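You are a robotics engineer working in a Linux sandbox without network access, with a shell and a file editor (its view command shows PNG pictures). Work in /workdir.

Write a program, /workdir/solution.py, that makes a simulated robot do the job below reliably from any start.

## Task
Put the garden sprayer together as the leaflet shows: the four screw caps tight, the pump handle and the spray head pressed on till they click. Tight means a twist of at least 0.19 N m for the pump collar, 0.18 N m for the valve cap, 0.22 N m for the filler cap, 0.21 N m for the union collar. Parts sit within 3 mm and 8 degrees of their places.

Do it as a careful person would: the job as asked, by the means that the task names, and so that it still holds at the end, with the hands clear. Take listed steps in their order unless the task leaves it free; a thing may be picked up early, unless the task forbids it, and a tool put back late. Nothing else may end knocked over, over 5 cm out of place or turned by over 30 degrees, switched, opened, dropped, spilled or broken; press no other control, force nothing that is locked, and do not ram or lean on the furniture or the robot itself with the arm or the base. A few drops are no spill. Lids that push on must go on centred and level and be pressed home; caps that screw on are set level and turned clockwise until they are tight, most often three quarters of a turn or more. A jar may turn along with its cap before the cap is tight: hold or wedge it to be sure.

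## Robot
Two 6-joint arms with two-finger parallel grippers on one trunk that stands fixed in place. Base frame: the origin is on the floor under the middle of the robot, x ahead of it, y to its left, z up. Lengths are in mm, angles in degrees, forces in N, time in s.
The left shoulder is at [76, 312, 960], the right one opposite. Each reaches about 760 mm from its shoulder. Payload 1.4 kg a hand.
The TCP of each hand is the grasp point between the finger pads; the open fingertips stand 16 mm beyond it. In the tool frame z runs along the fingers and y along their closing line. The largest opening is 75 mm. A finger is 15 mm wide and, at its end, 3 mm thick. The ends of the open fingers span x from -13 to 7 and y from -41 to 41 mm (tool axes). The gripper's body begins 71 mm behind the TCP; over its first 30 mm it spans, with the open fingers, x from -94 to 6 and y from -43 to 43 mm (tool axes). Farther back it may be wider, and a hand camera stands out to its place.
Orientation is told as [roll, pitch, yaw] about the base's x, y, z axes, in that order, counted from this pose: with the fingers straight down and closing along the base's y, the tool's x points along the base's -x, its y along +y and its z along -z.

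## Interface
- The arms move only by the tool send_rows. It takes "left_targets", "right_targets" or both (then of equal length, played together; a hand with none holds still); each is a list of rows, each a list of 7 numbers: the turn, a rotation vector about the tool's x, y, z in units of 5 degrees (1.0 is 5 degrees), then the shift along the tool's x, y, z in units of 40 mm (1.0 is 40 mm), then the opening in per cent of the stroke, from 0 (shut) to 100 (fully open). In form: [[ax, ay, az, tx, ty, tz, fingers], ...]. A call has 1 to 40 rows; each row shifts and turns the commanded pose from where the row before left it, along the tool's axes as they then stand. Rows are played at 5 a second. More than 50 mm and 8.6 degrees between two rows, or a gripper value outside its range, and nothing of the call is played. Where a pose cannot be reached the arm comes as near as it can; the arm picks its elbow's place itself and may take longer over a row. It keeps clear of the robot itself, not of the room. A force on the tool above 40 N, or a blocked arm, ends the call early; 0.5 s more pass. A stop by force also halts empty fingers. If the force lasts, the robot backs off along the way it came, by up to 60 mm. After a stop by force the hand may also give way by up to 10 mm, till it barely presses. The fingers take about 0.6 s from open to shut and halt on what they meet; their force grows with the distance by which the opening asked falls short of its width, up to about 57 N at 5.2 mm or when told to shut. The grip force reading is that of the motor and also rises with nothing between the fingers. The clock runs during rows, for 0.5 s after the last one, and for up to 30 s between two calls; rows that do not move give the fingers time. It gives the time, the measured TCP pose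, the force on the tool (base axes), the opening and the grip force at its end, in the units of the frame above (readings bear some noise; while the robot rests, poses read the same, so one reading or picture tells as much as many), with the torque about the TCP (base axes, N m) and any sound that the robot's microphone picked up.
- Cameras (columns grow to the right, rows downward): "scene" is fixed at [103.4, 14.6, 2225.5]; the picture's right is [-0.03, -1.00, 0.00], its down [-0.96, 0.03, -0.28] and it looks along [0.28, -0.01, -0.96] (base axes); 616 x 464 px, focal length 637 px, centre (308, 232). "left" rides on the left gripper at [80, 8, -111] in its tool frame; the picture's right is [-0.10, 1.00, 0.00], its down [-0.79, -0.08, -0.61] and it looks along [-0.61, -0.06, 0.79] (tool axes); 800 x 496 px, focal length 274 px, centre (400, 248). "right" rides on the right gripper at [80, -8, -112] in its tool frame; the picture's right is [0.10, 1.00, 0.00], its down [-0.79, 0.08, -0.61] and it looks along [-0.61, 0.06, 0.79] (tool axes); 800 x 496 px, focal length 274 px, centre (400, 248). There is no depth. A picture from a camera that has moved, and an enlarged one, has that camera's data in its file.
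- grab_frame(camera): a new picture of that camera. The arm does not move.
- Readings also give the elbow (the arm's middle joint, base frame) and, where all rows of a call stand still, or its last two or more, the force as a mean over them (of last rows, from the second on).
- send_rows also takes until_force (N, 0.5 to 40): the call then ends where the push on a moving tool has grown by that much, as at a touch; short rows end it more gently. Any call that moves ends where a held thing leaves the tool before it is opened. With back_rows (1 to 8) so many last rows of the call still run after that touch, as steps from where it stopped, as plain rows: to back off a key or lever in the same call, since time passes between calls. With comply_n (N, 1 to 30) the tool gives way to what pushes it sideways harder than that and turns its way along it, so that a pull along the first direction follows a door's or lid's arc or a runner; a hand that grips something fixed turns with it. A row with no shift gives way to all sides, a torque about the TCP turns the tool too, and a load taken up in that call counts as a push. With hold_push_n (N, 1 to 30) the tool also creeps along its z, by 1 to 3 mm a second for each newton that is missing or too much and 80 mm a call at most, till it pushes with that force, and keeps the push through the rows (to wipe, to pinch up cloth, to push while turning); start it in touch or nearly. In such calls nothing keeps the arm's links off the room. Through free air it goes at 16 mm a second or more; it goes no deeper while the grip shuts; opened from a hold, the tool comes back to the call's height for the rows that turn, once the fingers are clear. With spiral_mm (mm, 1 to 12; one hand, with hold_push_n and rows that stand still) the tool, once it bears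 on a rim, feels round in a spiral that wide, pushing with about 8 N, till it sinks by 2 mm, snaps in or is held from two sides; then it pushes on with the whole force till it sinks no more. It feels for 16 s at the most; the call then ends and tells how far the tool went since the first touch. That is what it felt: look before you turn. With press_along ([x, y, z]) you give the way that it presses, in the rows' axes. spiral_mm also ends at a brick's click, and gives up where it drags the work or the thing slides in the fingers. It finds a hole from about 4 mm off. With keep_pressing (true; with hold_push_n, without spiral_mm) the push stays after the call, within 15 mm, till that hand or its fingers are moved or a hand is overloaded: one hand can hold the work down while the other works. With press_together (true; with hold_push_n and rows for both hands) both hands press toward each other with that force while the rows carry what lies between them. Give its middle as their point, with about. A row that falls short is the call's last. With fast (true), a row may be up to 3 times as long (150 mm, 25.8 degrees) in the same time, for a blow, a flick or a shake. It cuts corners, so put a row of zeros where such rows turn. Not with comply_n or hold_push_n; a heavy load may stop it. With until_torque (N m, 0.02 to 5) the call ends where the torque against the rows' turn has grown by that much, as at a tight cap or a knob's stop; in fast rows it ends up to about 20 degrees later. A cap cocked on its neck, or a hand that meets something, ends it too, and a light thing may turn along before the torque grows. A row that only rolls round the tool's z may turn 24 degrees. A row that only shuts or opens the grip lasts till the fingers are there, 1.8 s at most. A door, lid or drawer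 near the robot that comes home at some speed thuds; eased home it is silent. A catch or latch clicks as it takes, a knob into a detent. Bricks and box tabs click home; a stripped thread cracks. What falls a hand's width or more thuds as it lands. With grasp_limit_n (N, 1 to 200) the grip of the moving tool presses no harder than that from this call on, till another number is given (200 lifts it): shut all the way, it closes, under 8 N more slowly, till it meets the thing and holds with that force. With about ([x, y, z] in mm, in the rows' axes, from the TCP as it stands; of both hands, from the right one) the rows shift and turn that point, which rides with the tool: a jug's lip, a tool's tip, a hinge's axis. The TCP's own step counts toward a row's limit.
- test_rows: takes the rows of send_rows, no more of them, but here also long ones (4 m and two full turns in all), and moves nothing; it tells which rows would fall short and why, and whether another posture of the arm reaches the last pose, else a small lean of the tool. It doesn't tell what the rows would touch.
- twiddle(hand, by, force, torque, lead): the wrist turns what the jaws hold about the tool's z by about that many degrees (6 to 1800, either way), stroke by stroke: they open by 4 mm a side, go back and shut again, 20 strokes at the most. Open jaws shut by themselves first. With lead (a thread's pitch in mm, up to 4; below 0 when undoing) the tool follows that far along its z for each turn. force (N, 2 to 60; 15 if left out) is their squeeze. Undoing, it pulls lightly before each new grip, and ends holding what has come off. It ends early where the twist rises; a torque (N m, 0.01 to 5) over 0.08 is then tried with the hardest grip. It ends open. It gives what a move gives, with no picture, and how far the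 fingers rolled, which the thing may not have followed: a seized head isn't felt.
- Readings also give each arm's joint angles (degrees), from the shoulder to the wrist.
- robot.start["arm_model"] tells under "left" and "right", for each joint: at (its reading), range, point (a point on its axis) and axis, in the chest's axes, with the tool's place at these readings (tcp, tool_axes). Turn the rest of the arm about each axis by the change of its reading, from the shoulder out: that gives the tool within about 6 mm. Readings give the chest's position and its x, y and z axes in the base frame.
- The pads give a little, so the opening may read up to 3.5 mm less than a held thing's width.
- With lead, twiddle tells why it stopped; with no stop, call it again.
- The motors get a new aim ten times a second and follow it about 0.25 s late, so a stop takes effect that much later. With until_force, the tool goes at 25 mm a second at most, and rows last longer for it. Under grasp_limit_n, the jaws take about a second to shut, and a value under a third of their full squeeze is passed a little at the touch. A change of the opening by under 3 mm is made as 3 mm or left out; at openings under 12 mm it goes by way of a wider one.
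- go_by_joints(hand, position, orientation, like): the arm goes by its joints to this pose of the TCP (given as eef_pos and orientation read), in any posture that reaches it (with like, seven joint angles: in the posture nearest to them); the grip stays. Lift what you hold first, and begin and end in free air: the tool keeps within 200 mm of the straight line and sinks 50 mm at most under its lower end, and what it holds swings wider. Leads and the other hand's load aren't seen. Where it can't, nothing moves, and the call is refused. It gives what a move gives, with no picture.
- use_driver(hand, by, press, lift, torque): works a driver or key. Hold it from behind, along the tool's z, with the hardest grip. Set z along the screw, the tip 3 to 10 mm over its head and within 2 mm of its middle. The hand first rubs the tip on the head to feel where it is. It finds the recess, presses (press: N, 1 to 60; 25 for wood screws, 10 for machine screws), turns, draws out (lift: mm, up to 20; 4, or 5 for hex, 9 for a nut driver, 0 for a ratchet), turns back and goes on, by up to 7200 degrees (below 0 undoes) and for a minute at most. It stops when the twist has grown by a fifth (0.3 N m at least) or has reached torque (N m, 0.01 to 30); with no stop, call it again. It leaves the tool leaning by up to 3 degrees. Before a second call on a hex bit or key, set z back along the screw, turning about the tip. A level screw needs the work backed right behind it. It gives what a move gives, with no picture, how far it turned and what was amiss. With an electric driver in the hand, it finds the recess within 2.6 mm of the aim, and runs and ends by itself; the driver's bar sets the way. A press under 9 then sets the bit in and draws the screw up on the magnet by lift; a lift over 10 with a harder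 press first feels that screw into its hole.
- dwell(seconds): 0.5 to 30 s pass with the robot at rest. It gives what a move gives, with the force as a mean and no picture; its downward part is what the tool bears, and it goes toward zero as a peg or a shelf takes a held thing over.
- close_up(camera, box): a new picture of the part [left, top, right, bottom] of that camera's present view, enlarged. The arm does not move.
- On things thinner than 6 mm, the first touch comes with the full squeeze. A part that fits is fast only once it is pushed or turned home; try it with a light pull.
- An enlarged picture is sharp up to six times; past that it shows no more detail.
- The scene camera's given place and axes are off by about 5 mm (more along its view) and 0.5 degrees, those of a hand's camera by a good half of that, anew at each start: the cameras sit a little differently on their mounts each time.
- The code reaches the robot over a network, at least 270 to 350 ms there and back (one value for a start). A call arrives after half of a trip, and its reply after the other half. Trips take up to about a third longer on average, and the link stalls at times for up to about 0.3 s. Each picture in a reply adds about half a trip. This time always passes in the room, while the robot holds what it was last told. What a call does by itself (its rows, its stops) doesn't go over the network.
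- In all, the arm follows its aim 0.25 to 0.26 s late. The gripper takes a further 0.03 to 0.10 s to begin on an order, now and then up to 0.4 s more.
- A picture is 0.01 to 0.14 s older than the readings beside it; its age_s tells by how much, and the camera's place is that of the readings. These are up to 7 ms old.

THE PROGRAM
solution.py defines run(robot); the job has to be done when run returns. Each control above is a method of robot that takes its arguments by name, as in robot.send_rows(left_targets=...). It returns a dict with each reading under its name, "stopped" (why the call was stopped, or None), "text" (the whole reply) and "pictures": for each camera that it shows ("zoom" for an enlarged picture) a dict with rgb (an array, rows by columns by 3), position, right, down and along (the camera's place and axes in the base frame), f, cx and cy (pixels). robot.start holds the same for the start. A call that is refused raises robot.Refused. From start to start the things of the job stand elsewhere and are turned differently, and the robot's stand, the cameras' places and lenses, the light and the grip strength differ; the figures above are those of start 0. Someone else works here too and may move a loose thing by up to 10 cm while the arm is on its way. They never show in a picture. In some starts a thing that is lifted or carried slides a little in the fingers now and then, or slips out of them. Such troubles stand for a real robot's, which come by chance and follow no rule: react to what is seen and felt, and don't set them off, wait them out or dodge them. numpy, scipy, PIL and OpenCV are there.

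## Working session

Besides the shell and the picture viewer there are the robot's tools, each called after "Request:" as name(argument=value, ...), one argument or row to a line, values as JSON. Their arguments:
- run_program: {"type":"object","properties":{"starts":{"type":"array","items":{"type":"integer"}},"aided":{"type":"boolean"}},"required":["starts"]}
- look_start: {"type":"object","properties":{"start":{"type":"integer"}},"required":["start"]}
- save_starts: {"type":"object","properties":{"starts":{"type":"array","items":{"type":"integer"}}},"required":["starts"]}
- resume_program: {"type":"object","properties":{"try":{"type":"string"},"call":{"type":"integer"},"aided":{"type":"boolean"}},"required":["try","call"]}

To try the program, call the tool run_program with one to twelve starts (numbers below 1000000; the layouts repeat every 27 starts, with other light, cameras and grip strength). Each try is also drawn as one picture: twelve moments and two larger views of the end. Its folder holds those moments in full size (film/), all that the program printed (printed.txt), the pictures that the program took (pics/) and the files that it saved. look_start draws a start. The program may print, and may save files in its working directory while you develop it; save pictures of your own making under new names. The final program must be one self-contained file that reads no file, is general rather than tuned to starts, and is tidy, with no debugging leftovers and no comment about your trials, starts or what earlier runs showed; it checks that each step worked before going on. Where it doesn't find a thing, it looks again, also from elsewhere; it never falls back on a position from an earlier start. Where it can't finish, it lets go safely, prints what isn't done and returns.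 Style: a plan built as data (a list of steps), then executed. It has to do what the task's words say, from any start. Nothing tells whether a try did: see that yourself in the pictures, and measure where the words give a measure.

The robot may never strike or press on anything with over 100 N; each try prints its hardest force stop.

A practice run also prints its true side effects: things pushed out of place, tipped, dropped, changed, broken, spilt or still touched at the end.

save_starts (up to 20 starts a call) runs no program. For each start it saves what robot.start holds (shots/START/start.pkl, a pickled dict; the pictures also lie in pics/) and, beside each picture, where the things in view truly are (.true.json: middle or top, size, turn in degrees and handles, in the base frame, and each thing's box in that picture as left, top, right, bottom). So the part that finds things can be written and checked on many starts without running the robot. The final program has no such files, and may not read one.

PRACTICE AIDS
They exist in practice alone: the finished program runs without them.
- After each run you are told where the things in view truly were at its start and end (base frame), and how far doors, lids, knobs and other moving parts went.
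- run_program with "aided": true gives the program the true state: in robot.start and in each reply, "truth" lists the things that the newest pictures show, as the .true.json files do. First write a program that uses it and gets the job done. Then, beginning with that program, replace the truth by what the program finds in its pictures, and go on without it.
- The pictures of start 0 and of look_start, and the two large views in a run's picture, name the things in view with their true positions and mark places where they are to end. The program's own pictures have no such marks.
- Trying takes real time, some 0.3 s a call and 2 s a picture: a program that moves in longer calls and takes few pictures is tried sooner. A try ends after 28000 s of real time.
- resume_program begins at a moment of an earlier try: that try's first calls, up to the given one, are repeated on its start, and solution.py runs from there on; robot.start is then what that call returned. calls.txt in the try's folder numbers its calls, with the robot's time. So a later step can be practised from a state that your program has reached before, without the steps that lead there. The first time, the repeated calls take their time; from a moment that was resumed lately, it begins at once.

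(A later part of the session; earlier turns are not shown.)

```bash
cd /workdir && cat src/c_solids.py src/d_fit.py
```

```text
from b_chain import *
from scipy.spatial import ConvexHull

# --------------------------------------------------------------------------------------
# Solids. Each tells its edges as seen from an eye, what it hides, and how far points are
# from it. An edge sample is a point, the edge's direction, the outward normal and a kind.
# --------------------------------------------------------------------------------------

OUTLINE, CREASE, PRINTED = 0, 1, 2


def stack_edges(pieces):
    if not pieces:
        return np.zeros((0, 3)), np.zeros((0, 3)), np.zeros((0, 3)), np.zeros(0, int)
    return tuple(np.concatenate(column) for column in zip(*pieces))


def straight_edge(a, b, normal, kind, spacing):
    count = max(1, int(np.linalg.norm(b - a) / spacing))
    share = (np.arange(count)[:, None] + 0.5) / count
    return (a + share * (b - a), np.tile(unit(b - a), (count, 1)), np.tile(normal, (count, 1)),
            np.full(count, kind))


class Lathe:
    """A solid of revolution, from a closed outline of (radius, height) that runs anticlockwise."""

    def __init__(self, outline, place=None):
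        self.place = np.eye(4) if place is None else place
        self.a = np.array(outline, float)
        self.b = np.roll(self.a, -1, axis=0)
        along = unit(self.b - self.a)
        self.normals = np.column_stack([along[:, 1], -along[:, 0]])
        before = np.roll(along, 1, axis=0)
        self.bends = np.arctan2(before[:, 0] * along[:, 1] - before[:, 1] * along[:, 0],
                                np.sum(before * along, 1))
        self.radius, self.low, self.high = self.a[:, 0].max(), *np.sort(self.a[:, 1])[[0, -1]]
        self.centre = apply(self.place, [0, 0, (self.low + self.high) / 2])
        self.size = np.hypot(self.radius, (self.high - self.low) / 2)

    def edges(self, eye, spacing):
        eye = apply(inv(self.place), eye)
        far, bearing = np.hypot(eye[0], eye[1]), np.arctan2(eye[1], eye[0])
        pieces = []
        for i, (r, z) in enumerate(self.a):
            now, before = self.normals[i], self.normals[i - 1]
            if r > 0 and abs(self.bends[i]) > 0.1:
                count = max(16, int(2 * np.pi * r / spacing))
                phi = (np.arange(count) + 0.5) * 2 * np.pi / count
                out = np.column_stack([np.cos(phi + bearing), np.sin(phi + bearing), 0 * phi])
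                facing = [n[0] * (far * np.cos(phi) - r) + n[1] * (eye[2] - z) > 0
                          for n in (now, before)]
                outline = (facing[0] != facing[1]) & (self.bends[i] > 0)
                keep = outline | (facing[0] & facing[1] & (abs(self.bends[i]) > 0.7))
                mean = unit(now + before)
                pieces.append(((out * r + UP * z)[keep], np.cross(UP, out)[keep],
                               (out * mean[0] + UP * mean[1])[keep],
                               np.where(outline, OUTLINE, CREASE)[keep]))
            if now[0] > 0.05 and np.linalg.norm(self.b[i] - self.a[i]) > min(2.0, spacing):
                cosine = (now[0] * r - now[1] * (eye[2] - z)) / (now[0] * max(far, 1e-6))
                for sign in (-1, 1) if abs(cosine) < 1 else ():
                    phi = bearing + sign * np.arccos(cosine)
                    out = np.array([np.cos(phi), np.sin(phi), 0])
                    ends = [out * p[0] + UP * p[1] for p in (self.a[i], self.b[i])]
                    pieces.append(straight_edge(*ends, out * now[0] + UP * now[1], OUTLINE, spacing))
        points, along, normals, kinds = stack_edges(pieces)
        R = self.place[:3, :3]
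        return apply(self.place, points), along @ R.T, normals @ R.T, kinds

    def hides(self, eye, points):
        back = inv(self.place)
        p = apply(back, points)[:, :, None]
        d = apply(back, eye)[None, :, None] - p
        rise = self.b[:, 1] - self.a[:, 1]
        flat = np.abs(rise) < 1e-9
        with np.errstate(all="ignore"):
            t = (self.a[flat, 1] - p[:, 2]) / d[:, 2]
            r = np.hypot(p[:, 0] + t * d[:, 0], p[:, 1] + t * d[:, 1])
            hit = ((t > 0) & (t < 1) & ((r - self.a[flat, 0]) * (r - self.b[flat, 0]) < 0)).any(1)
            a, b = self.a[~flat], self.b[~flat]
            slope = (b[:, 0] - a[:, 0]) / rise[~flat]
            r0, r1 = a[:, 0] + slope * (p[:, 2] - a[:, 1]), slope * d[:, 2]
            square = d[:, 0] ** 2 + d[:, 1] ** 2 - r1 ** 2
            half = p[:, 0] * d[:, 0] + p[:, 1] * d[:, 1] - r0 * r1
            root = np.sqrt(half ** 2 - square * (p[:, 0] ** 2 + p[:, 1] ** 2 - r0 ** 2))
            for t in ((root - half) / square, (-root - half) / square):
                z = p[:, 2] + t * d[:, 2]
                hit |= ((t > 0) & (t < 1) & ((z - a[:, 1]) * (z - b[:, 1]) < 0)).any(1)
        return hit

    def distance(self, points):
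        p = apply(inv(self.place), points)
        q = np.column_stack([np.hypot(p[:, 0], p[:, 1]), p[:, 2]])[:, None] - self.a
        along = self.b - self.a
        share = np.clip(np.sum(q * along, 2) / np.sum(along ** 2, 1), 0, 1)
        nearest = np.linalg.norm(q - share[..., None] * along, axis=2)
        nearest = nearest[:, (self.a[:, 0] > 0) | (self.b[:, 0] > 0)].min(1)
        level = (q[..., 1] >= 0) != (q[..., 1] >= along[:, 1])
        crossed = level & (self.normals[:, 0] * np.sum(q * self.normals, 2) < 0)
        return np.where(crossed.sum(1) % 2, -nearest, nearest)

    def surface(self, spacing):
        rings = []
        for a, b in zip(self.a, self.b):
            for share in np.arange(0, 1, min(1.0, spacing / np.linalg.norm(b - a))):
                r, z = a + share * (b - a)
                phi = np.linspace(0, 2 * np.pi, max(6, int(2 * np.pi * r / spacing)), endpoint=False)
                rings.append(np.column_stack([r * np.cos(phi), r * np.sin(phi), z + 0 * phi]))
        return apply(self.place, np.concatenate(rings))


class Hull:
    """The convex hull of some points."""

    def __init__(self, points):
        hull = ConvexHull(points)
        self.corners = hull.points[hull.vertices]
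        self.triangles = hull.points[hull.simplices]
        self.planes = np.unique(np.round(hull.equations, 6), axis=0)
        self.centre = (hull.min_bound + hull.max_bound) / 2
        self.size = np.linalg.norm(self.corners - self.centre, axis=1).max()
        face, slot = np.nonzero(hull.neighbors > np.arange(len(hull.simplices))[:, None])
        sides = np.stack([hull.equations[face], hull.equations[hull.neighbors[face, slot]]], 1)
        ends = hull.points[hull.simplices[face[:, None], (slot[:, None] + [1, 2]) % 3]]
        flatness = np.sum(sides[:, 0, :3] * sides[:, 1, :3], 1)
        real = flatness < 0.9999
        self.sides, self.ends, self.sharp = sides[real], ends[real], flatness[real] < 0.7

    def edges(self, eye, spacing):
        facing = self.sides[..., :3] @ eye + self.sides[..., 3] > 0
        outline = facing[:, 0] != facing[:, 1]
        long = np.linalg.norm(self.ends[:, 0] - self.ends[:, 1], axis=1) > spacing / 2
        return stack_edges([
            straight_edge(*self.ends[i], unit(self.sides[i, :, :3].sum(0)),
                          OUTLINE if outline[i] else CREASE, spacing)
            for i in np.nonzero(long & (outline | (facing.all(1) & self.sharp)))[0]])

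    def hides(self, eye, points):
        start = points @ self.planes[:, :3].T + self.planes[:, 3]
        rate = (eye - points) @ self.planes[:, :3].T
        t = -start / np.where(np.abs(rate) < 1e-9, 1e-9, rate)
        enter = np.where(rate < 0, t, 0).max(1)
        return enter < np.where(rate < 0, 1, t).min(1).clip(max=1)

    def distance(self, points):
        return (points @ self.planes[:, :3].T + self.planes[:, 3]).max(1)

    def surface(self, spacing):
        edges = [straight_edge(a, b, UP, CREASE, spacing)[0] for a, b in self.ends]
        return np.concatenate(edges + [self.corners])


class Printed:
    """Dark lines on a face, given by their ends."""

    def __init__(self, lines, normal):
        self.lines, self.normal = np.array(lines, float), np.array(normal, float)
        self.centre, self.size = self.lines.mean((0, 1)), 0.0

    def edges(self, eye, spacing):
        return stack_edges([straight_edge(a, b, self.normal, PRINTED, spacing) for a, b in self.lines])


def box(xs, ys, zs, rounding=0.0):
    spans = [(min(s) + rounding, max(s) - rounding) for s in (xs, ys, zs)]
    arc = np.linspace(0, np.pi / 2, 4)
    eighth = np.array([[np.cos(a) * np.cos(b), np.sin(a) * np.cos(b), np.sin(b)]
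                       for a in arc for b in arc]) * rounding
    return np.concatenate([[spans[0][i], spans[1][j], spans[2][k]] + eighth * (2 * np.array([i, j, k]) - 1)
                           for i in (0, 1) for j in (0, 1) for k in (0, 1)])


class Thing:
    """Solids at a pose. Those of a thing that isn't crisp only hide and obstruct."""

    def __init__(self, name, solids, place=None, crisp=True):
        self.name, self.solids, self.crisp = name, solids, crisp
        self.pose = np.eye(4) if place is None else place

    def edges(self, eye, spacing):
        eye = apply(inv(self.pose), eye)
        points, along, normals, kinds = stack_edges([s.edges(eye, spacing) for s in self.solids])
        R = self.pose[:3, :3]
        return apply(self.pose, points), along @ R.T, normals @ R.T, kinds

    def hides(self, eye, points):
        back = inv(self.pose)
        eye, points = apply(back, eye), apply(back, points)
        rays = unit(points - eye)
        hidden = np.zeros(len(points), bool)
        for solid in self.solids:
            near = ~hidden & (np.linalg.norm(np.cross(rays, solid.centre - eye), axis=1) < solid.size)
            if near.any():
                hidden[near] = solid.hides(eye, points[near])
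        return hidden

    def distance(self, points, within=np.inf):
        """Distance of each point, or within where it is farther than that."""
        points = apply(inv(self.pose), points)
        result = np.full(len(points), within, float)
        for solid in self.solids:
            near = np.linalg.norm(points - solid.centre, axis=1) < solid.size + within
            if solid.size and near.any():
                result[near] = np.minimum(result[near], solid.distance(points[near]))
        return result
from c_solids import *
import cv2

# --------------------------------------------------------------------------------------
# Fitting things and cameras to the edges in pictures
# --------------------------------------------------------------------------------------


class View:
    """A picture and the best known pose of its camera. Its blinds hide things in it alone."""

    def __init__(self, picture, place, blinds=()):
        self.rgb, self.f = picture["rgb"], picture["f"]
        self.middle = np.array([picture["cx"], picture["cy"]])
        self.size = np.array(self.rgb.shape[1::-1])
        self.pose, self.blinds, self.blurred = place, list(blinds), {}

    @property
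    def eye(self):
        return self.pose[:3, 3]

    def project(self, points):
        p = apply(inv(self.pose), points)
        return self.middle + self.f * p[..., :2] / np.maximum(p[..., 2:], 1e-3), p[..., 2]

    def rays(self, pixels):
        flat = (np.asarray(pixels, float) - self.middle) / self.f
        return np.concatenate([flat, np.ones(flat.shape[:-1] + (1,))], -1) @ self.pose[:3, :3].T

    def shows(self, pixels, border=3):
        return np.all((pixels > border) & (pixels < self.size - border), axis=-1)

    def smooth(self, sigma):
        sigma = float(0.8 * 1.5 ** np.round(np.log(max(sigma, 0.8) / 0.8) / np.log(1.5)))
        if sigma not in self.blurred:
            self.blurred = {sigma: cv2.GaussianBlur(self.rgb.astype(np.float32), (0, 0), sigma)}
        return self.blurred[sigma]


def sample(image, pixels):
    """Image values at an array of pixel positions."""
    flat = pixels.reshape(-1, 2).astype(np.float32) - 0.5
    padded = np.pad(flat, ((0, -len(flat) % 512 or 512), (0, 0))).reshape(-1, 512, 2)
    values = cv2.remap(image, padded, None, cv2.INTER_LINEAR, borderMode=cv2.BORDER_REPLICATE)
    return values.reshape(-1, *image.shape[2:])[:len(flat)].reshape(pixels.shape[:-1] + image.shape[2:])


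class Edges:
    """The edge samples of a thing that a view shows."""

    def __init__(self, view, thing, others, step=7.0, most=500):
        centre = apply(thing.pose, np.mean([s.centre for s in thing.solids], axis=0))
        spacing = step * max(np.linalg.norm(centre - view.eye), 80.0) / view.f
        points, along, normals, kinds = thing.edges(view.eye, max(spacing, 0.8))
        pixels, depth = view.project(points)
        keep = np.nonzero(view.shows(pixels) & (depth > 30))[0]
        keep = keep[::1 + len(keep) // (2 * most)]
        for other in [thing] + [t for t in list(others) + view.blinds if t is not thing]:
            lift = 0.08 if other is thing else 0.3
            keep = keep[~other.hides(view.eye, points[keep] + lift * normals[keep])]
        self.view, self.thing = view, thing
        self.points, self.kinds = points[keep], kinds[keep]
        self.pixels, self.depth = pixels[keep], depth[keep]
        self.along = unit(view.project(self.points + 0.1 * along[keep])[0] - self.pixels)
        across = self.along[:, ::-1] * [1, -1]
        outward = view.project(self.points + 0.1 * normals[keep])[0] - self.pixels
        self.across = across * np.where(np.sum(across * outward, 1) < 0, -1, 1)[:, None]

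    def __len__(self):
        return len(self.points)

    def slopes(self):
        """Pixels that each sample moves across its edge per unit of a twist (shift, turn)."""
        flat = (self.pixels - self.view.middle) / self.view.f
        local = np.column_stack([self.across, -np.sum(self.across * flat, 1)])
        pull = (local * (self.view.f / self.depth)[:, None]) @ self.view.pose[:3, :3].T
        return np.hstack([pull, np.cross(self.points, pull)])

    def peaks(self, reach, count=5):
        """Offsets in pixels and strengths (0 to 1) of the picture's edges across each sample."""
        step = max(1.0, reach / 30)
        offsets = np.arange(-np.ceil(reach / step) - 5, np.ceil(reach / step) + 6) * step
        image = self.view.smooth(0.7 * step)
        line = self.pixels[:, None] + offsets[:, None] * self.across[:, None]
        ahead, behind = (sample(image, line + side * 2 * step * self.along[:, None]) for side in (1, -1))
        colours = (ahead + behind + sample(image, line)) / 3
        change = np.linalg.norm(colours[:, 4:-2] - colours[:, 2:-4], axis=2)
        aslant = np.linalg.norm(ahead - behind, axis=2)[:, 3:-3]
        grey = colours.mean(2)
        dip = np.minimum(grey[:, 6:], grey[:, :-6]) - grey[:, 3:-3]
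        valley = (grey[:, 6:] + grey[:, :-6]) / 2 - grey[:, 3:-3]
        printed = (self.kinds == PRINTED)[:, None]
        response = np.where(printed, valley, change)
        contrast = np.where(printed, 2 * dip, change - 0.6 * aslant) / (grey[:, 3:-3] + 25)
        left, mid, right = response[:, :-2], response[:, 1:-1], response[:, 2:]
        strength = np.maximum(contrast[:, 1:-1] - 0.02, 0)
        strength = strength / (strength + 0.15) * ((mid >= left) & (mid > right))
        strength = strength * self.view.shows(line[:, 4:-4], 2)
        where = offsets[4:-4] + step * 0.5 * (left - right) / np.minimum(left - 2 * mid + right, -1e-6)
        best = np.argsort(-strength, axis=1)[:, :count]
        return np.take_along_axis(where, best, 1), np.take_along_axis(strength, best, 1), step


def twists(centre, shift, turn, axes=None):
    """The ways a body may be off, one standard deviation each: mm along and degrees about axes."""
    axes = np.eye(3) if axes is None else axes[:3, :3]
    shifts = (axes * shift).T
    turns = (axes * np.radians(turn)).T
    ways = np.vstack([np.hstack([shifts, 0 * shifts]), np.hstack([np.cross(centre, turns), turns])])
    return ways[np.abs(ways).sum(1) > 0].T


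def twisted(T, twist):
    """A pose moved by a twist, which is small where the pose stands."""
    shift = twist[:3] + np.cross(twist[3:], T[:3, 3])
    return pose(T[:3, 3] + shift, rot(twist[3:]) @ T[:3, :3])


class Fit:
    """Moves views and things till the things' edges lie on those in the pictures.

    Each freedom is a list of views and things that move together, and their twists. The fit
    looks for edges within each of the reaches (mm) in turn.
    """

    def __init__(self, views, things, freedoms, reaches=(3.0, 1.2), others=(), step=7.0):
        self.views, self.things, self.step = views, things, step
        self.hiding = list(things) + list(others)
        self.ways, start = {}, 0
        count = sum(ways.shape[1] for _, ways in freedoms)
        for members, ways in freedoms:
            for member in members:
                self.ways.setdefault(member, np.zeros((6, count)))[:, start:start + ways.shape[1]] = ways
            start += ways.shape[1]
        self.moved, self.spread = np.zeros(count), np.eye(count)
        self.groups, self.hits = [], []
        for turn, reach in enumerate(reaches):
            self.settle(reach, search=turn == 0)

    def settle(self, reach, search):
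        still = np.zeros((6, len(self.moved)))
        groups = [Edges(v, t, self.hiding, self.step) for v in self.views for t in self.things if t.crisp]
        self.groups = [g for g in groups if len(g)]
        if not self.groups:
            return
        columns = []
        for g in self.groups:
            scale = g.view.f / g.depth
            span = max(reach * np.median(scale), 3.0)
            where, strength, step = g.peaks(span)
            slopes = g.slopes() @ (self.ways.get(g.thing, still) - self.ways.get(g.view, still))
            trust = np.where(g.kinds == CREASE, 0.5, 1.0) / np.sqrt(1 + len(g) / 40)
            columns.append((where, strength, slopes, np.full(len(g), span),
                            np.hypot(0.6 * step, 0.15 * scale), trust))
        where, strength, slopes, span, noise, trust = (np.concatenate(c) for c in zip(*columns))

        def merit(moves, width):
            miss = (where[None] - (moves @ slopes.T)[..., None]) / width[:, None]
            found = (strength * np.exp(-0.5 * miss ** 2)).max(2)
            return found @ trust - 0.15 * np.sum((moves + self.moved) ** 2, 1)

        def climb(move, widths):
            for width in widths:
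                miss = where - (slopes @ move)[:, None]
                pull = strength ** 2 * np.exp(-0.5 * (miss / width[:, None]) ** 2)
                total = pull.sum(1)
                weight = trust * total / (total + 0.04) / width ** 2
                normal = (slopes.T * weight) @ slopes + np.eye(len(move))
                offset = (pull * miss).sum(1) / (total + 1e-12)
                move = move + np.linalg.solve(normal, slopes.T @ (weight * offset) - move - self.moved)
            return move, normal

        starts = np.zeros((1, len(self.moved)))
        if search:
            guesses = np.random.default_rng(0).normal(size=(240, len(self.moved))) * 1.2
            scores = np.concatenate([merit(g, np.maximum(span / 5, noise)) for g in np.split(guesses, 8)])
            starts = np.vstack([starts, guesses[np.argsort(-scores)[:5]]])
        widths = [np.maximum(span * share, noise) for share in (.35, .3, .25, .2, .15, .1, .07, .05, 0, 0)]
        climbs = [climb(start, widths) for start in starts]
        move, normal = climbs[int(np.argmax(merit(np.array([c[0] for c in climbs]), 1.5 * noise)))]
        self.moved += move
        self.spread = np.linalg.inv(normal)
        for member, ways in self.ways.items():
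            member.pose = twisted(member.pose, ways @ move)
        miss = (where - (slopes @ move)[:, None]) / noise[:, None]
        hits = ((strength > 0.2) & (np.abs(miss) < 2.2)).any(1)
        self.hits = np.split(hits, np.cumsum([len(g) for g in self.groups])[:-1])

    def support(self, thing=None, view=None):
        """The share of outline samples that met an edge, and how many were in view."""
        hits = [h[g.kinds != CREASE] for g, h in zip(self.groups, self.hits)
                if thing in (None, g.thing) and view in (None, g.view)]
        hits = np.concatenate(hits) if hits else np.zeros(0)
        return (float(hits.mean()) if len(hits) else 0.0), len(hits)

    def doubt(self, member, centre):
        """Covariance of the shift of a point of a member, and of its turn."""
        ways = self.ways[member]
        ways = np.vstack([ways[:3] + np.cross(ways[3:].T, centre).T, ways[3:]])
        return ways @ self.spread @ ways.T
```

```bash
cd /workdir && cat dev/rb.py dev/viz.py dev/pfit.py dev/t9.py dev/t7.py dev/t5.py solution.py mont.py
```

```text
import sys,pickle,time,os; sys.path.insert(0,'/workdir/src')
from b_chain import *
np.set_printoptions(precision=2,suppress=True,linewidth=200)
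def readpose(r,h): return pose(r[h+'_eef_pos'],Rotation.from_euler('xyz',r[h+'_orientation'],degrees=True).as_matrix()@TOOL_DOWN)
def campose(p): 
    R=np.column_stack([p['right'],p['down'],p['along']]); return pose(p['position'],Rotation.from_matrix(R).as_matrix())
class A:
    def __init__(s,robot,h):
        s.r=robot;s.h=h;st=robot.start
        s.c=Chain(st['arm_model'][h],np.array([0,0,960.]))
        s.T=readpose(st,h);s.cmd=s.T.copy();s.g=100;s.last=st
        s.X=inv(s.T)@campose(st['pictures'][h]) if h in st['pictures'] else None
    def rows(s,poses):
        out=[];c=s.cmd
        for P in poses:
            D=inv(c)@P
            out.append([float(v) for v in np.r_[np.degrees(rotvec(D[:3,:3]))/5,D[:3,3]/40,s.g]]);c=P
        s.cmd=c
        return out
    def send(s,poses,**k):
        rows=s.rows(poses)
        for i in range(0,len(rows),40):
            r=s.r.send_rows(**{s.h+'_targets':rows[i:i+40]},**k)
        s.T=readpose(r,s.h);s.last=r
        return r
    def joint(s,T,rest=2):
        q0=s.c.angles(s.cmd);q1=s.c.angles(T);n=1
        while True:
            P=s.c.tool(q0+(q1-q0)*np.linspace(0,1,n+1)[:,None])
            g=np.array([gap(a,b) for a,b in zip(P,P[1:])])
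            if g[:,0].max()<35 and g[:,1].max()<7: break
            n+=1
        return s.send(list(P[1:])+[T]*rest)
    def line(s,T,step=25,rest=1,**k):
        d,a=gap(s.cmd,T);n=int(max(d/step,a/6))+1
        return s.send([blend(s.cmd,T,(i+1)/n) for i in range(n)]+[T]*rest,**k)
    def aim(s,target,dist,az,el,pix=(400,150),roll=0):
        """camera at dist from the target, looking along heading az, el below level"""
        az,el=np.radians([az,el]);d=np.array([np.cos(el)*np.cos(az),np.cos(el)*np.sin(az),-np.sin(el)])
        ray=s.X[:3,:3]@unit([(pix[0]-400)/274,(pix[1]-248)/274,1])
        Aa=axis_pose([0,0,0],ray,np.array([0,1.,0]))[:3,:3]
        B=axis_pose([0,0,0],d,rot(d*np.radians(roll))@np.array([-np.sin(az),np.cos(az),0]))[:3,:3]
        R=B@Aa.T
        return pose(target-d*dist-R@s.X[:3,3],R)
    def shot(s,target,zoom):
        C=s.T@s.X;p=apply(inv(C),target);u=400+274*p[0]/p[2];v=248+274*p[1]/p[2]
        w,h=800/zoom,496/zoom
        l=int(np.clip(u-w/2,0,800-w));t=int(np.clip(v-h/2,0,496-h))
        return s.r.close_up(camera=s.h,box=[l,t,int(l+w),int(t+h)])['pictures']['zoom']
import sys; sys.path.insert(0,'/workdir/src'); sys.path.insert(0,'/workdir')
from d_fit import *
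from PIL import Image
from mont import mont
def overlay(view,things,others=(),up=1,step=5,hits=None):
    im=cv2.resize(view.rgb,None,fx=up,fy=up,interpolation=cv2.INTER_CUBIC)
    for t in things:
        g=Edges(view,t,list(things)+list(others),step,2000)
        for p,k in zip(g.pixels,g.kinds):
            u,v=(p*up).astype(int)
            im[v,u]=[(0,255,0),(255,0,255),(255,0,0)][k]
            if up>1: im[v:v+2,u:u+2]=im[v,u]
    return im
def gridview(view,origin,ex,ey,xr,yr,S=10,major=10,minor=None):
    """the picture resampled on a plane, with a mm grid"""
    U,V=np.meshgrid(np.arange(xr[0]*S,xr[1]*S)/S,np.arange(yr[1]*S,yr[0]*S,-1)/S)
    P=np.asarray(origin)+U[...,None]*np.asarray(ex,float)+V[...,None]*np.asarray(ey,float)
    uv=view.project(P)[0].astype('f4')-.5
    im=cv2.remap(view.rgb,uv,None,cv2.INTER_CUBIC)
    im=(255*(im/255.)**.7).astype('u1');o=im.copy()
    for x in np.arange(np.ceil(xr[0]/major)*major,xr[1],major):
        X=int((x-xr[0])*S);cv2.line(o,(X,0),(X,o.shape[0]),(0,255,255),1);cv2.putText(im,'%g'%x,(X+2,10),0,.35,(255,255,0))
    for y in np.arange(np.ceil(yr[0]/major)*major,yr[1],major):
        Y=int((yr[1]-y)*S);cv2.line(o,(0,Y),(o.shape[1],Y),(0,255,255),1);cv2.putText(im,'%g'%y,(2,Y-2),0,.35,(255,255,0))
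    return cv2.addWeighted(im,.75,o,.25,0)
from viz import *
from scipy.spatial import cKDTree
np.set_printoptions(precision=2,suppress=True,linewidth=200)
def pstep(build,P,free,views,reach,width,others=(),viewsig=None,step=7,prior=3.0,per=None):
    """one Gauss-Newton step on the named parameters (and each view's pose)"""
    eps=1e-3;base=build(P);pert=[build({**P,k:P[k]+eps}) for k in free]
    H=np.eye(len(free))/prior**2;b=np.zeros(len(free));back=[];hit=[]
    changed=[[j for j in range(len(free)) if sig(pert[j][i])!=sig(base[i])] for i in range(len(base))]
    for v in views:
        Js=[];Jv=[];ws=[];rs=[]
        for i,t in enumerate(base):
            if not t.crisp or (per and not per(v,t)): continue
            g=Edges(v,t,base+list(others),step)
            if not len(g): continue
            sc=v.f/g.depth;where,st,stp=g.peaks(max(reach*np.median(sc),3));sl=g.slopes()
            w=np.hypot(width*sc,.6*stp)
            pull=st**2*np.exp(-.5*(where/w[:,None])**2);tot=pull.sum(1)
            rs.append((pull*where).sum(1)/(tot+1e-12));ws.append(tot/(tot+.04)/w**2)
            hit.append((t.name,(tot>.04).mean()))
            J=np.zeros((len(g),len(free)))
            centre=apply(t.pose,np.mean([s.centre for s in t.solids],axis=0));sp=max(step*max(np.linalg.norm(centre-v.eye),80.)/v.f,.8)
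            for j in changed[i]:
                raw=pert[j][i].edges(v.eye,sp)[0];d,k=cKDTree(raw).query(g.points)
                J[:,j]=np.where(d<60*eps,np.sum((raw[k]-g.points)*sl[:,:3],1)/eps,0)
            Js.append(J);Jv.append(-sl)
        if not Js: continue
        J=np.concatenate(Js);w=np.concatenate(ws);r=np.concatenate(rs)
        if viewsig:
            W=twists(v.eye,viewsig[0],viewsig[1]);K=np.concatenate(Jv)@W
            A_=np.linalg.inv((K.T*w)@K+np.eye(6));B=(K.T*w)@J;c=K.T@(w*r)
            H+=(J.T*w)@J-B.T@A_@B;b+=J.T@(w*r)-B.T@A_@c;back.append((v,W,A_,B,c))
        else: H+=(J.T*w)@J;b+=J.T@(w*r)
    d=np.linalg.solve(H,b)
    for v,W,A_,B,c in back: v.pose=twisted(v.pose,W@(A_@(c-B@d)))
    for k,x in zip(free,d):P[k]+=x
    return dict(zip(free,np.sqrt(np.diag(np.linalg.inv(H))))),{n:round(np.mean([h for m,h in hit if m==n]),2).item() for n in dict(hit)}
def sig(t):
    return t.pose.tobytes()+b''.join((s.a.tobytes()+s.place.tobytes()) if isinstance(s,Lathe) else s.corners.tobytes() if isinstance(s,Hull) else s.lines.tobytes() for s in t.solids)
def show(P,sd): print(', '.join('%s=%.2f%s'%(k,P[k],'?' if sd[k]>.15 else '') for k in sd))
import warnings;warnings.simplefilter('ignore')
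from t7 import *
from pfit import *
import types
P=dict(tx=70,ty=105,tz=838,rr=8,pR=24,pr=21,pb=17,pz=856,pc=851,vx=42,vy=75,vR=11,vr=8.3,vz=855,fx=-30,fy=75,fR=17,fr=14,fz=853,ux=0,uy=-75,uR=10.5,ur=7,uz=856,
 lx=105.5,ly=0,lz=766.8,la=30.2,lw=210.6,lh=303.5,l0=0.5,c1=101.05,c2=201.4,r0=8.2,r1=95.5,r2=183.6,r3=270.9,
 sx0=32,sx1=88,sy0=171,sy1=294,sz=780,bx0=-210,by0=-300,by1=300,cx=-88,cy=73,cz=784,qx0=-165,qx1=-135,qy0=90,qy1=120,qz=776,
 dx0=42,dx1=78,dy0=-268,dy1=-172,dz=772,ex0=45,ex1=75,ey0=-205,ey1=-175,ez=800,kx=45,ky=123,kz=784,rodx=60,rody=195,rodz=902,rodr=5,dipx=60,dipy=-190,dipz=861,dipR=11,dipr=7,diph=10,dips=6,pz0=0)
def build(P):
    p=types.SimpleNamespace(**P)
    tube=lambda R,r,z,x,y:Lathe([(r,p.tz-5),(R,p.tz-5),(R,z),(r,z)],pose([x,y,0]))
    a=np.radians(p.la);L=pose([p.lx,p.ly,p.lz],np.column_stack([[0,-1,0],[np.sin(a),0,np.cos(a)],[-np.cos(a),0,np.sin(a)]]))
    lines=[[(u,p.r0,0),(u,p.r3,0)] for u in(-p.c2,-p.c1,p.c2)]+[[(u,p.r1,0),(u,p.r3,0)] for u in(0,p.c1)]+[[(p.c1/2,p.r0,0),(p.c1/2,p.r1,0)]]+[[(-p.c2,v,0),(p.c2,v,0)] for v in(p.r0,p.r1,p.r2,p.r3)]
    return [Thing('tank',[Hull(box((-p.tx,p.tx),(-p.ty,p.ty),(762,p.tz),p.rr))]),
     Thing('necks',[Lathe([(p.pb,p.tz-5),(p.pR,p.tz-5),(p.pR,p.pz),(p.pr,p.pz),(p.pr,p.pc),(p.pb,p.pc)]),tube(p.vR,p.vr,p.vz,p.vx,p.vy),tube(p.fR,p.fr,p.fz,p.fx,p.fy),tube(p.uR,p.ur,p.uz,p.ux,p.uy)]),
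     Thing('sheet',[Hull(box((-p.lw,p.lw),(p.l0,p.lh),(-.5,0)))],L),Thing('lines',[Printed(lines,UP)],L),
     Thing('standL',[Hull(box((p.sx0,p.sx1),(p.sy0,p.sy1),(762,p.sz)))]),
     Thing('board',[Hull(box((p.bx0,230),(p.by0,p.by1),(750,762)))]),
     Thing('cleat',[Hull(box((p.cx,-71),(-p.cy,p.cy),(762,p.cz))),Hull(box((-p.kx,p.kx),(106,p.ky),(762,p.kz))),Hull(box((-p.kx,p.kx),(-106,-p.ky),(762,p.kz)))]),
     Thing('block',[Hull(box((p.qx0,p.qx1),(p.qy0,p.qy1),(762,p.qz)))]),
     Thing('standR',[Hull(box((p.dx0,p.dx1),(p.dy0,p.dy1),(762,p.dz))),Hull(box((p.ex0,p.ex1),(p.ey0,p.ey1),(p.dz,p.ez)))]),
     Thing('rod',[Lathe([(0,790),(p.rodr,790),(p.rodr,p.rodz),(0,p.rodz)],pose([p.rodx,p.rody,0]))]),
     Thing('dip',[Lathe([(0,770),(p.dips,770),(p.dips,p.dipz-p.diph),(p.dipR,p.dipz-p.diph),(p.dipR,p.dipz),(p.dipr,p.dipz),(p.dipr,p.dipz-8),(0,p.dipz-8)],pose([p.dipx,p.dipy,0]))])]
if __name__=='__main__':
    VV=V[::2];free=[k for k in P if k not in('pz0',)]
    for reach,w in((6,3),(5,2),(4,1.5),(3,1),(2,.6),(1.5,.4),(1,.25)):
        sd,h=pstep(build,P,free,VV,reach,w)
    show(P,sd);print(h);pickle.dump(P,open('P9.pkl','wb'))
    mont([overlay(V[i],build(P)) for i in(3,21)],'/tmp/a.png',2)
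from sfm import *
from viz import *
out,PW=pickle.load(open('sfm2.pkl','rb'))
G=pose([-.2,0.3,4.8],None)@turned(np.eye(4),np.radians([-.09,.21,.16]),np.array([100,0,850.]))
V=[View(o['pic'],G@o['C']) for o in out]
def mosaic(z,xr,yr,S,VV=V):
    U,W=np.meshgrid(np.arange(xr[0]*S,xr[1]*S)/S,np.arange(yr[1]*S,yr[0]*S,-1)/S)
    P=np.stack([W,-U,0*U+z],-1);L=[]
    for v in VV:
        uv=v.project(P)[0];im=cv2.remap(v.rgb,uv.astype('f4')-.5,None,cv2.INTER_LINEAR).astype('f2');im[~v.shows(uv)]=np.nan;L.append(im)
    im=np.nan_to_num(np.nanmean(np.array(L,dtype='f4'),0));im=(255*(im/255.)**.7).astype('u1')
    return im
if __name__=='__main__':
    ims=[]
    for z in (852,854,856,858):
        ims.append(np.hstack([mosaic(z,(-y-26,-y+26),(x-26,x+26),6) for x,y in((0,0),(42,75),(-30,75),(0,-75))]))
    Image.fromarray(np.vstack(ims)).save('/tmp/a.png')
from sfm import *
out,PW=pickle.load(open('sfm2.pkl','rb'))
keys=sorted({(o['s'],o['h']) for o in out})
ch={}
for o in out:
    k=(o['s'],o['h']);ch.setdefault(k,Chain(o['model'],np.array([0,0,960.])))
    c=ch[k];o['q']=c.angles(o['T']);o['lag']=c.angles(o['cmd'])-o['q']
    P,A_,T=c.frames(o['q'])
    coms=[(P[1]+P[2])/2,(P[2]+P[3])/2,(P[3]+P[4])/2,apply(T,[-44,0,-110])];ms=[1.4,1.0,.4,.9];first=[1,2,3,5]
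    o['tau']=np.array([sum(m_*np.dot(np.cross(cm-P[j],[0,0,-9.81e-3]),A_[j]) for cm,m_,fj in zip(coms,ms,first) if j<=fj) for j in range(6)])
def arm(k,use,G):
    O=[o for o in out if (o['s'],o['h'])==k];Q=np.array([o['q'] for o in O]);tau=np.array([o['tau'] for o in O]);lag=np.array([o['lag'] for o in O])
    Cm=np.array([shifted(G@o['C'],o['t']) for o in O])
    def f(y):
        q=Q+y[:6]
        if 'g' in use:q=q+y[15:21]*(tau-tau.mean(0))
        if 'b' in use:q=q+y[21:27]*np.tanh(tau/.05)*[0,0,0,0,1,1]
        if 'l' in use:q=q+y[27:33]*lag
        if 'L' in use:q=q+y[27:33]*np.tanh(lag/.1)
        if 's' in use:q=q+y[33:39]*(Q-Q.mean(0))/57
        C=pose(y[12:15],rot(np.radians(y[39:42])) if 'r' in use else None)@ch[k].tool(q)@O[0]['X']@pose(y[6:9],rot(np.radians(y[9:12])))
        E=np.linalg.inv(C)@Cm
        return np.r_[np.c_[E[:,:3,3],np.degrees(rotvec(E[:,:3,:3]))*5].ravel(),y*np.r_[[.1]*6,[.1]*3,[1]*3,[.02]*3,[.2]*27]]
    r=least_squares(f,np.zeros(42),max_nfev=6)
    return r.x,r.fun[:-42].reshape(-1,6)
G=pose([.3,0,.8],None)@turned(np.eye(4),np.radians([-.09,.21,.16]),np.array([100,0,850.]))
for use in ('','r','g','gb','gl','gL','s','gs','gsl'):
    Rs=[arm(k,use,G) for k in keys];R=np.concatenate([r[1] for r in Rs])
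    print(use,'rms mm',R[:,:3].std(0),'deg',(R[:,3:].std(0)/5).round(3).tolist())
    if use in('gl','gs'):
        for k,(v,_) in zip(keys,Rs):print(k,'off',v[:6],'cam',v[6:12],'b',v[12:15],'g',v[16:20],'x',v[27:33]+v[33:39])
import sys; sys.path.insert(0,'/workdir/dev')
from rb import *
PTS=np.array([[0,0,18],[0,45,18],[0,-45,18],[95,0,-111],[80,0,-90],[80,20,-130],[80,-20,-130],[-94,43,-71],[-94,-43,-71],[6,65,-71],[6,-65,-71],[-44,0,-200.],[0,0,-166],[-84,0,-166],[-44,45,-166],[-44,-45,-166]])
def run(robot):
    tr={t['name']:t for t in robot.start['truth']}
    tank=np.array(tr['piston rod']['centre'])+[-60,-195,0];tank[2]=856
    arms={h:A(robot,h) for h in('left','right')}
    home={h:pose([260,460*(1 if h=='left' else -1),1030],TOOL_DOWN) for h in arms}
    for h in arms: arms[h].joint(home[h])
    rng=np.random.default_rng(1);log=[]
    cyl=[(np.array(t['centre']),max(t['size'][:2])/2 if t['tilt']<10 else max(t['size'])/2+5,t['foot_top_z'][1]) for t in tr.values() if 'size' in t and t['name']!='sprayer tank']
    def clear(Ps):
        W=np.concatenate([apply(p,PTS) for p in Ps])
        if W[:,2].min()<812 or ((W[:,0]<170)&(W[:,2]<940)).any(): return False
        d=W-tank
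        if ((abs(d[:,0])<110)&(abs(d[:,1])<145)&(W[:,2]<895)).any(): return False
        if ((d[:,0]>106+(W[:,2]-762)*.577-45)&(abs(d[:,1])<255)&(W[:,2]<1070)).any(): return False
        return not any(((np.hypot(*(W-c)[:,:2].T)<r+45)&(W[:,2]<z+35)).any() for c,r,z in cyl)
    def path(a,q0,q1): return a.c.tool(q0+(q1-q0)*np.linspace(0,1,25)[:,None])
    def visit(a,T):
        q0=a.c.angles(a.cmd);q1=a.c.angles(T)
        if clear(path(a,q0,q1)): return a.joint(T,3)
        for k in range(200):
            m=(q0+q1)/2+rng.normal(size=6)*20;M=a.c.tool(m)
            if a.c.slack(M[None])[0]>8 and gap(a.c.tool(a.c.angles(M)),M)[0]<1 and abs(a.c.angles(M)-m).max()<1 and clear(path(a,q0,m)) and clear(path(a,m,q1)):
                a.joint(M,0);return a.joint(T,3)
    def rec(a,tag,target,zs,**k):
        log.append(dict(h=a.h,tag=tag,T=a.T,X=a.X,target=target,pics=[a.shot(target,z) for z in zs],open=a.last[a.h+'_gripper_width'],**k))
    jobs=[('tank',tank,2,e,300) for e in(30,45,60,70,40,55)]
    for h,a in arms.items():
        todo=list(jobs)
        for n,t in tr.items():
            if 'size' in t and n!='sprayer tank' and (t['centre'][1]>tank[1])==(h=='left'):
                if NAMES and n not in NAMES: continue
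                for e in(14,35,65): todo.append((n,np.array(t['centre']),min(6,6*62/max(t['size'])),e,200))
        if not NAMES:
          for n,(x,y) in dict(pump=(0,0),valve=(42,76),filler=(-30,76),union=(0,-76)).items():
            if (y>0)==(h=='left'):
                for e in(14,40,75): todo.append((n,tank+[x,y,-6],6,e,190))
        for n,c,z,e,dist in todo:
            for k in range(3000):
                T=a.aim(c,dist+k*.03,rng.uniform(-150,150),e+k*.004,(rng.uniform(350,450),rng.uniform(110,160)),rng.uniform(-30,30))
                if a.c.slack(T[None])[0]>8 and clear([T]):
                    C=(T@a.X)[:3,3];ray=c+(C-c)*np.linspace(.15,1,40)[:,None]
                    if n in tr and (any(((np.hypot(*(ray-cc)[:,:2].T)<r+25)&(ray[:,2]<zz+10)).any() for cc,r,zz in cyl if np.linalg.norm(cc-c)>1) or ((abs(ray-tank)[:,0]<90)&(abs(ray-tank)[:,1]<125)&(ray[:,2]<860)).any()): continue
                    r=visit(a,T)
                    if r: break
            else: print('no view',n,e);continue
            if r['stopped']: print(r['stopped']);return
            rec(a,n,c,[2] if n=='tank' else [1,z])
        visit(a,home[h])
    if not NAMES:
        L,R=arms['left'],arms['right']
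        for yaw,tilt in((0,0),(-90,0),(80,0),(-90,70)):
            L.joint(pose([370,130,1010],tool_axes(yaw,tilt)),3)
            for g in(100,0):
                L.g=g;L.send([L.cmd]*4);c=apply(L.T,[-10,0,-60])
                R.joint(R.aim(c,330,85,3,(400,120)),3)
                rec(R,'grip',c,[2,3.5] if g else[3.5],other=L.T,oopen=L.last['left_gripper_width'])
                if yaw==0: rec(L,'own',apply(L.T,[0,0,-10]),[1,2.2])
            R.joint(home['right'])
    pickle.dump(dict(log=log,tank=tank,start=robot.start),open('log.pkl','wb'))
NAMES=[]
import sys
from PIL import Image, ImageDraw
def mont(files,out,cols=2,scale=1.0,labels=None):
    ims=[Image.open(f).convert('RGB') if isinstance(f,str) else Image.fromarray(f) for f in files]
    ims=[i.resize((int(i.width*scale),int(i.height*scale)),Image.LANCZOS) for i in ims]
    w=max(i.width for i in ims);h=max(i.height for i in ims)
    rows=(len(ims)+cols-1)//cols
    M=Image.new('RGB',(w*cols,h*rows))
    for k,i in enumerate(ims):
        M.paste(i,((k%cols)*w,(k//cols)*h))
        if labels: ImageDraw.Draw(M).text(((k%cols)*w+3,(k//cols)*h+3),str(labels[k]),fill=(255,255,0))
    M.save(out)
if __name__=='__main__':
    out=sys.argv[1];cols=int(sys.argv[2]);sc=float(sys.argv[3])
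    mont(sys.argv[4:],out,cols,sc,[f.split('/')[-1] if len(set(x.split('/')[-1] for x in sys.argv[4:]))>1 else f for f in sys.argv[4:]])
```

```bash
cd /workdir && cat src/a_geom.py src/b_chain.py; cat dev/sfm.py
```

```text
import numpy as np
from scipy.spatial.transform import Rotation

# --------------------------------------------------------------------------------------
# Geometry helpers. A pose is a 4 x 4 matrix; lengths are in mm.
# --------------------------------------------------------------------------------------

UP = np.array([0.0, 0.0, 1.0])
TOOL_DOWN = np.diag([-1.0, 1.0, -1.0])


def unit(v):
    v = np.asarray(v, float)
    return v / np.maximum(np.linalg.norm(v, axis=-1, keepdims=True), 1e-12)


def rot(vector):
    return Rotation.from_rotvec(np.asarray(vector, float)).as_matrix()


def rotvec(matrix):
    return Rotation.from_matrix(matrix).as_rotvec()


def pose(position=(0, 0, 0), rotation=None):
    T = np.eye(4)
    T[:3, 3] = position
    if rotation is not None:
        T[:3, :3] = rotation
    return T


def inv(T):
    return pose(-T[:3, :3].T @ T[:3, 3], T[:3, :3].T)


def apply(T, points):
    return np.asarray(points, float) @ T[:3, :3].T + T[:3, 3]


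def shifted(T, by):
    return pose(by) @ T


def turned(T, vector, about):
    R = rot(vector)
    return pose(about - R @ about, R) @ T


def angle_between(a, b):
    return float(np.degrees(np.arctan2(np.linalg.norm(np.cross(a, b)), np.dot(a, b))))


def swing(a, b):
    """The shortest turn, as a rotation vector, that takes direction a to b."""
    return unit(np.cross(a, b)) * np.radians(angle_between(a, b))


def wrap(degrees):
    return (degrees + 180.0) % 360.0 - 180.0


def axis_pose(origin, axis, side=None):
    """A pose whose z is the axis and whose x points toward side."""
    z = unit(axis)
    if side is None:
        side = np.array([1.0, 0, 0]) if abs(z[0]) < 0.9 else np.array([0, 1.0, 0])
    y = unit(np.cross(z, side))
    return pose(origin, np.column_stack([np.cross(y, z), y, z]))


def tool_axes(yaw, tilt):
    """Tool axes with a level closing line; the fingers lean by tilt toward the heading yaw."""
    yaw, tilt = np.broadcast_arrays(np.radians(yaw), np.radians(tilt))
    cy, sy, ct, st = np.cos(yaw), np.sin(yaw), np.cos(tilt), np.sin(tilt)
    x = np.stack([-ct * cy, -ct * sy, -st], -1)
    y = np.stack([-sy, cy, 0 * cy], -1)
    z = np.stack([st * cy, st * sy, -ct], -1)
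    return np.stack([x, y, z], -1)


def blend(A, B, share):
    turn = rotvec(B[:3, :3] @ A[:3, :3].T)
    return pose(A[:3, 3] + share * (B[:3, 3] - A[:3, 3]), rot(share * turn) @ A[:3, :3])


def gap(A, B):
    """Distance in mm and angle in degrees between two poses."""
    return (float(np.linalg.norm(A[:3, 3] - B[:3, 3])),
            float(np.degrees(np.linalg.norm(rotvec(A[:3, :3].T @ B[:3, :3])))))
from a_geom import *

# --------------------------------------------------------------------------------------
# Arm kinematics
# --------------------------------------------------------------------------------------


class Chain:
    """Closed-form kinematics of one arm, with its measures taken from the arm model.

    Its six angles are: heading, shoulder, elbow, wrist pitch, wrist yaw and roll, in degrees;
    with all of them zero the arm stands straight up.
    """

    JOINTS = [0, 1, 3, 4, 5, 6]

    def __init__(self, model, chest):
        points = np.array(model["point"])[self.JOINTS] + chest
        axes = np.array(model["axis"])[self.JOINTS]
        tool = pose(np.array(model["tcp"]) + chest, np.array(model["tool_axes"]).T)
        x, z = tool[:3, 0], tool[:3, 2]
        wrist = points[5] + z * np.dot(points[4] - points[5], z)
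        self.base = np.array([points[0, 0], points[0, 1], points[1, 2]])
        self.shoulder = np.linalg.norm(points[1] - self.base)
        self.upper = np.linalg.norm(points[2] - points[1])
        self.fore = np.linalg.norm(points[3] - points[2])
        self.neck = np.linalg.norm(wrist - points[3])
        self.hand = np.array([np.dot(tool[:3, 3] - wrist, x), 0, np.dot(tool[:3, 3] - wrist, z)])
        angles = self.solve(tool[None])[0][0]
        signs = np.sign(np.sum(self.frames(angles)[1] * axes, axis=1))
        span = np.array(model["range"])[self.JOINTS] - np.array(model["at"])[self.JOINTS, None]
        self.limits = np.sort(angles[:, None] + signs[:, None] * span, axis=1)

    def solve(self, tools):
        """Angles for an array of tool poses, and by how many mm the arm is short of stretched."""
        R, z = tools[:, :3, :3], tools[:, :3, 2]
        wrist = tools[:, :3, 3] - R @ self.hand - self.base
        heading = np.arctan2(wrist[:, 1], wrist[:, 0])
        out = np.stack([np.cos(heading), np.sin(heading), 0 * heading], 1)
        side = np.stack([-out[:, 1], out[:, 0], 0 * heading], 1)
        pitch = np.arctan2(np.sum(z * out, 1), z[:, 2]) % (2 * np.pi)
        yaw = np.arcsin(np.clip(np.sum(z * side, 1), -1, 1))
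        ahead = out * np.cos(pitch)[:, None] - UP * np.sin(pitch)[:, None]
        roll = np.arctan2(-np.sum(ahead * R[:, :, 1], 1), np.sum(ahead * R[:, :, 0], 1))
        r = np.hypot(wrist[:, 0], wrist[:, 1]) - self.shoulder - self.neck * np.sin(pitch)
        h = wrist[:, 2] - self.neck * np.cos(pitch)
        far = np.hypot(r, h)
        cosine = (far ** 2 - self.upper ** 2 - self.fore ** 2) / (2 * self.upper * self.fore)
        elbow = np.arccos(np.clip(cosine, -1, 1))
        lean = np.arctan2(r, h) - np.arctan2(self.fore * np.sin(elbow),
                                             self.upper + self.fore * np.cos(elbow))
        angles = np.stack([heading, lean, elbow, pitch - lean - elbow, yaw, roll], 1)
        return np.degrees(angles), self.upper + self.fore - far

    def slack(self, tools):
        """How far each pose is from the nearest limit of the arm, in degrees or mm."""
        angles, spare = self.solve(tools)
        room = np.minimum(angles - self.limits[:, 0], self.limits[:, 1] - angles).min(axis=1)
        return np.minimum(room, spare)

    def angles(self, tool):
        return self.solve(tool[None])[0][0]

    def frames(self, angles):
        """Joint points, joint axes and the tool pose; angles may be an array of postures."""
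        q = np.radians(np.asarray(angles, float))
        heading, yaw, roll = q[..., 0, None], q[..., 4, None], q[..., 5, None]
        zero = 0 * heading
        out = np.concatenate([np.cos(heading), np.sin(heading), zero], -1)
        side = np.concatenate([-np.sin(heading), np.cos(heading), zero], -1)
        leans = np.cumsum(q[..., 1:4], -1)[..., None]
        links = out[..., None, :] * np.sin(leans) + UP * np.cos(leans)
        base = self.base + zero
        shoulder = base + self.shoulder * out
        elbow = shoulder + self.upper * links[..., 0, :]
        bend = elbow + self.fore * links[..., 1, :]
        wrist = bend + self.neck * links[..., 2, :]
        ahead = np.cross(side, links[..., 2, :])
        z = links[..., 2, :] * np.cos(yaw) + side * np.sin(yaw)
        x = ahead * np.cos(roll) + np.cross(z, ahead) * np.sin(roll)
        tool = np.zeros(q.shape[:-1] + (4, 4))
        tool[..., :3, :3] = np.stack([x, np.cross(z, x), z], -1)
        tool[..., :3, 3] = wrist + tool[..., :3, :3] @ self.hand
        tool[..., 3, 3] = 1
        points = np.stack([base, shoulder, elbow, bend, wrist, wrist], -2)
        axes = np.stack([UP + zero, side, side, side, -ahead, z], -2)
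        return points, axes, tool

    def tool(self, angles):
        return self.frames(angles)[2]
from rb import *
import json,cv2
from PIL import Image
from scipy.optimize import least_squares
a=np.radians(30)
LR=np.column_stack([[0,-1,0],[np.sin(a),0,np.cos(a)],[-np.cos(a),0,np.sin(a)]])
LEAF=pose([106,0,762],LR)   # in the tank frame (z as base)
S=3
U,V=np.meshgrid(np.arange(-210*S,210*S)/S,np.arange(304*S,0,-1)/S)
def proj(p,C,X):
    P=apply(inv(C),X);return np.stack([p['cx']+p['f']*P[...,0]/P[...,2],p['cy']+p['f']*P[...,1]/P[...,2]],-1),P[...,2]
def rect(p,C):
    uv,z=proj(p,inv(LEAF)@C,np.stack([U,V,0*U],-1));uv[z<1]=-9
    g=cv2.cvtColor(p['rgb'],cv2.COLOR_RGB2GRAY)
    out=cv2.remap(g,(uv[...,0]-.5).astype('f4'),(uv[...,1]-.5).astype('f4'),cv2.INTER_CUBIC)
    m=(uv[...,0]>8)&(uv[...,0]<g.shape[1]-8)&(uv[...,1]>8)&(uv[...,1]<g.shape[0]-8)
    return out,m.astype('u1'),uv
sift=cv2.SIFT_create(contrastThreshold=0.02)
def norm(g):
    g=np.log(g.astype('f4')+8);g=g-cv2.GaussianBlur(g,(0,0),20);return np.clip(128+g*110,0,255).astype('u1')
def pnp(p,C,X,uv,w=1.0):
    def f(x): return (proj(p,C@pose(x[:3],rot(x[3:])),X)[0]-uv).ravel()
    r=least_squares(f,np.zeros(6),loss='cauchy',f_scale=w,x_scale=[1,1,1,.003,.003,.003]);x=r.x
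    return C@pose(x[:3],rot(x[3:])),r.fun.reshape(-1,2)
def ref():
    # orthophoto from the four enlarged scene pictures, squared on the sheet's corners
    j=json.load(open('/workdir/runs/001_start0/pics/001_zoom.json'));j['rgb']=np.array(Image.open('/workdir/runs/001_start0/z0.png'))
    C=campose(j);L0=pose([692,-33.5,762],LR)
    c=np.array([[66.5,53.5],[1321,44],[1326,955],[69.5,963]])/3;c=np.c_[c[:,0]-230,320-c[:,1],np.zeros(4)]
    uv=proj(j,C,apply(L0,c))[0]
    C,res=pnp(j,shifted(C,[-586,33,0]),apply(LEAF,[[-210,304,0],[210,304,0],[210,0,0],[-210,0,0]]),uv,5);print(res)
    acc=0;ws=0
    for k in (2,3,4,5):
        q=json.load(open(f'/workdir/runs/001_start0/pics/00{k}_zoom.json'));q['rgb']=np.array(Image.open(f'/workdir/runs/001_start0/z{k-1}.png'))
        g,m,_=rect(q,C);w=cv2.distanceTransform(np.pad(m,0),cv2.DIST_L2,3).clip(0,40);acc=acc+g*w;ws=ws+w
    g,_,_=rect(j,C)
    return ((acc+g*.1)/(ws+.1)).astype('u1')
def locate(p,C,R,kr,dr):
    g,m,uv=rect(p,C)
    k,d=sift.detectAndCompute(norm(g),m)
    if len(k)<10: return None
    mm=[x for x,y in cv2.BFMatcher().knnMatch(d,dr,k=2) if x.distance<.8*y.distance]
    if len(mm)<10: return None
    A_=np.array([k[x.queryIdx].pt for x in mm]);B=np.array([kr[x.trainIdx].pt for x in mm])
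    H,inl=cv2.findHomography(A_,B,cv2.RANSAC,4);inl=inl.ravel()>0
    if inl.sum()<10: return None
    W=lambda B:apply(LEAF,np.c_[B[:,0]/S-210,304-B[:,1]/S,0*B[:,0]])
    C,res=pnp(p,C,W(B[inl]),proj(p,C,W(A_[inl]))[0])
    pts=cv2.goodFeaturesToTrack(R,500,.05,12).reshape(-1,2)
    for it in range(2):
        g,m,uv=rect(p,C);m=cv2.erode(m,np.ones((25,25),'u1'))
        ok=m[pts[:,1].astype(int),pts[:,0].astype(int)]>0;ids=np.where(ok)[0]
        n=norm(g)
        q,st,err=cv2.calcOpticalFlowPyrLK(R,n,pts[ok],None,winSize=(31,31),maxLevel=1)
        good=[]
        for a_,b_ in zip(pts[ok],q):
            x=cv2.getRectSubPix(R,(31,31),tuple(map(float,a_))).ravel();y=cv2.getRectSubPix(n,(31,31),tuple(map(float,b_))).ravel()
            good.append(np.corrcoef(x,y)[0,1]>.85 and np.linalg.norm(a_-b_)<6 if y.std()>0 else False)
        good=np.array(good)
        if good.sum()<12: return None
        obs=proj(p,C,W(q[good]))[0]
        C,res=pnp(p,C,W(pts[ok][good]),obs,.3)
    return C,ids[good],obs,res,W(pts)
if __name__=='__main__':
    R=norm(ref());Image.fromarray(R).save('/workdir/dev/ref.png');kr,dr=sift.detectAndCompute(R,None)
    out=[]
    for s in (30,28,13):
        D=pickle.load(open(f'/workdir/runs/005_start{s}/log.pkl','rb'));t=D['tank']*[1,1,0]
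        for i,l in enumerate(D['log']):
            C0=shifted(campose(l['pic']),-t);r=locate(l['pic'],C0,R,kr,dr)
            if r is None: print(s,i,'fail');continue
            C,ids,obs,res,PW=r
            T1=C@inv(l['X']);T0=C0@inv(l['X']);E=inv(T0)@T1
            if i%3==0:print(s,i,l['h'],len(ids),np.median(abs(res)).round(2),'dp',T1[:3,3]-T0[:3,3],'drot(tool)',np.degrees(rotvec(E[:3,:3])))
            out.append(dict(s=s,i=i,h=l['h'],C=C,ids=ids,obs=obs,T=l['T'],cmd=l['cmd'],X=l['X'],t=t,pic=l['pic'],model=D['start']['arm_model'][l['h']]))
    pickle.dump((out,PW),open('/workdir/dev/sfm.pkl','wb'))
```

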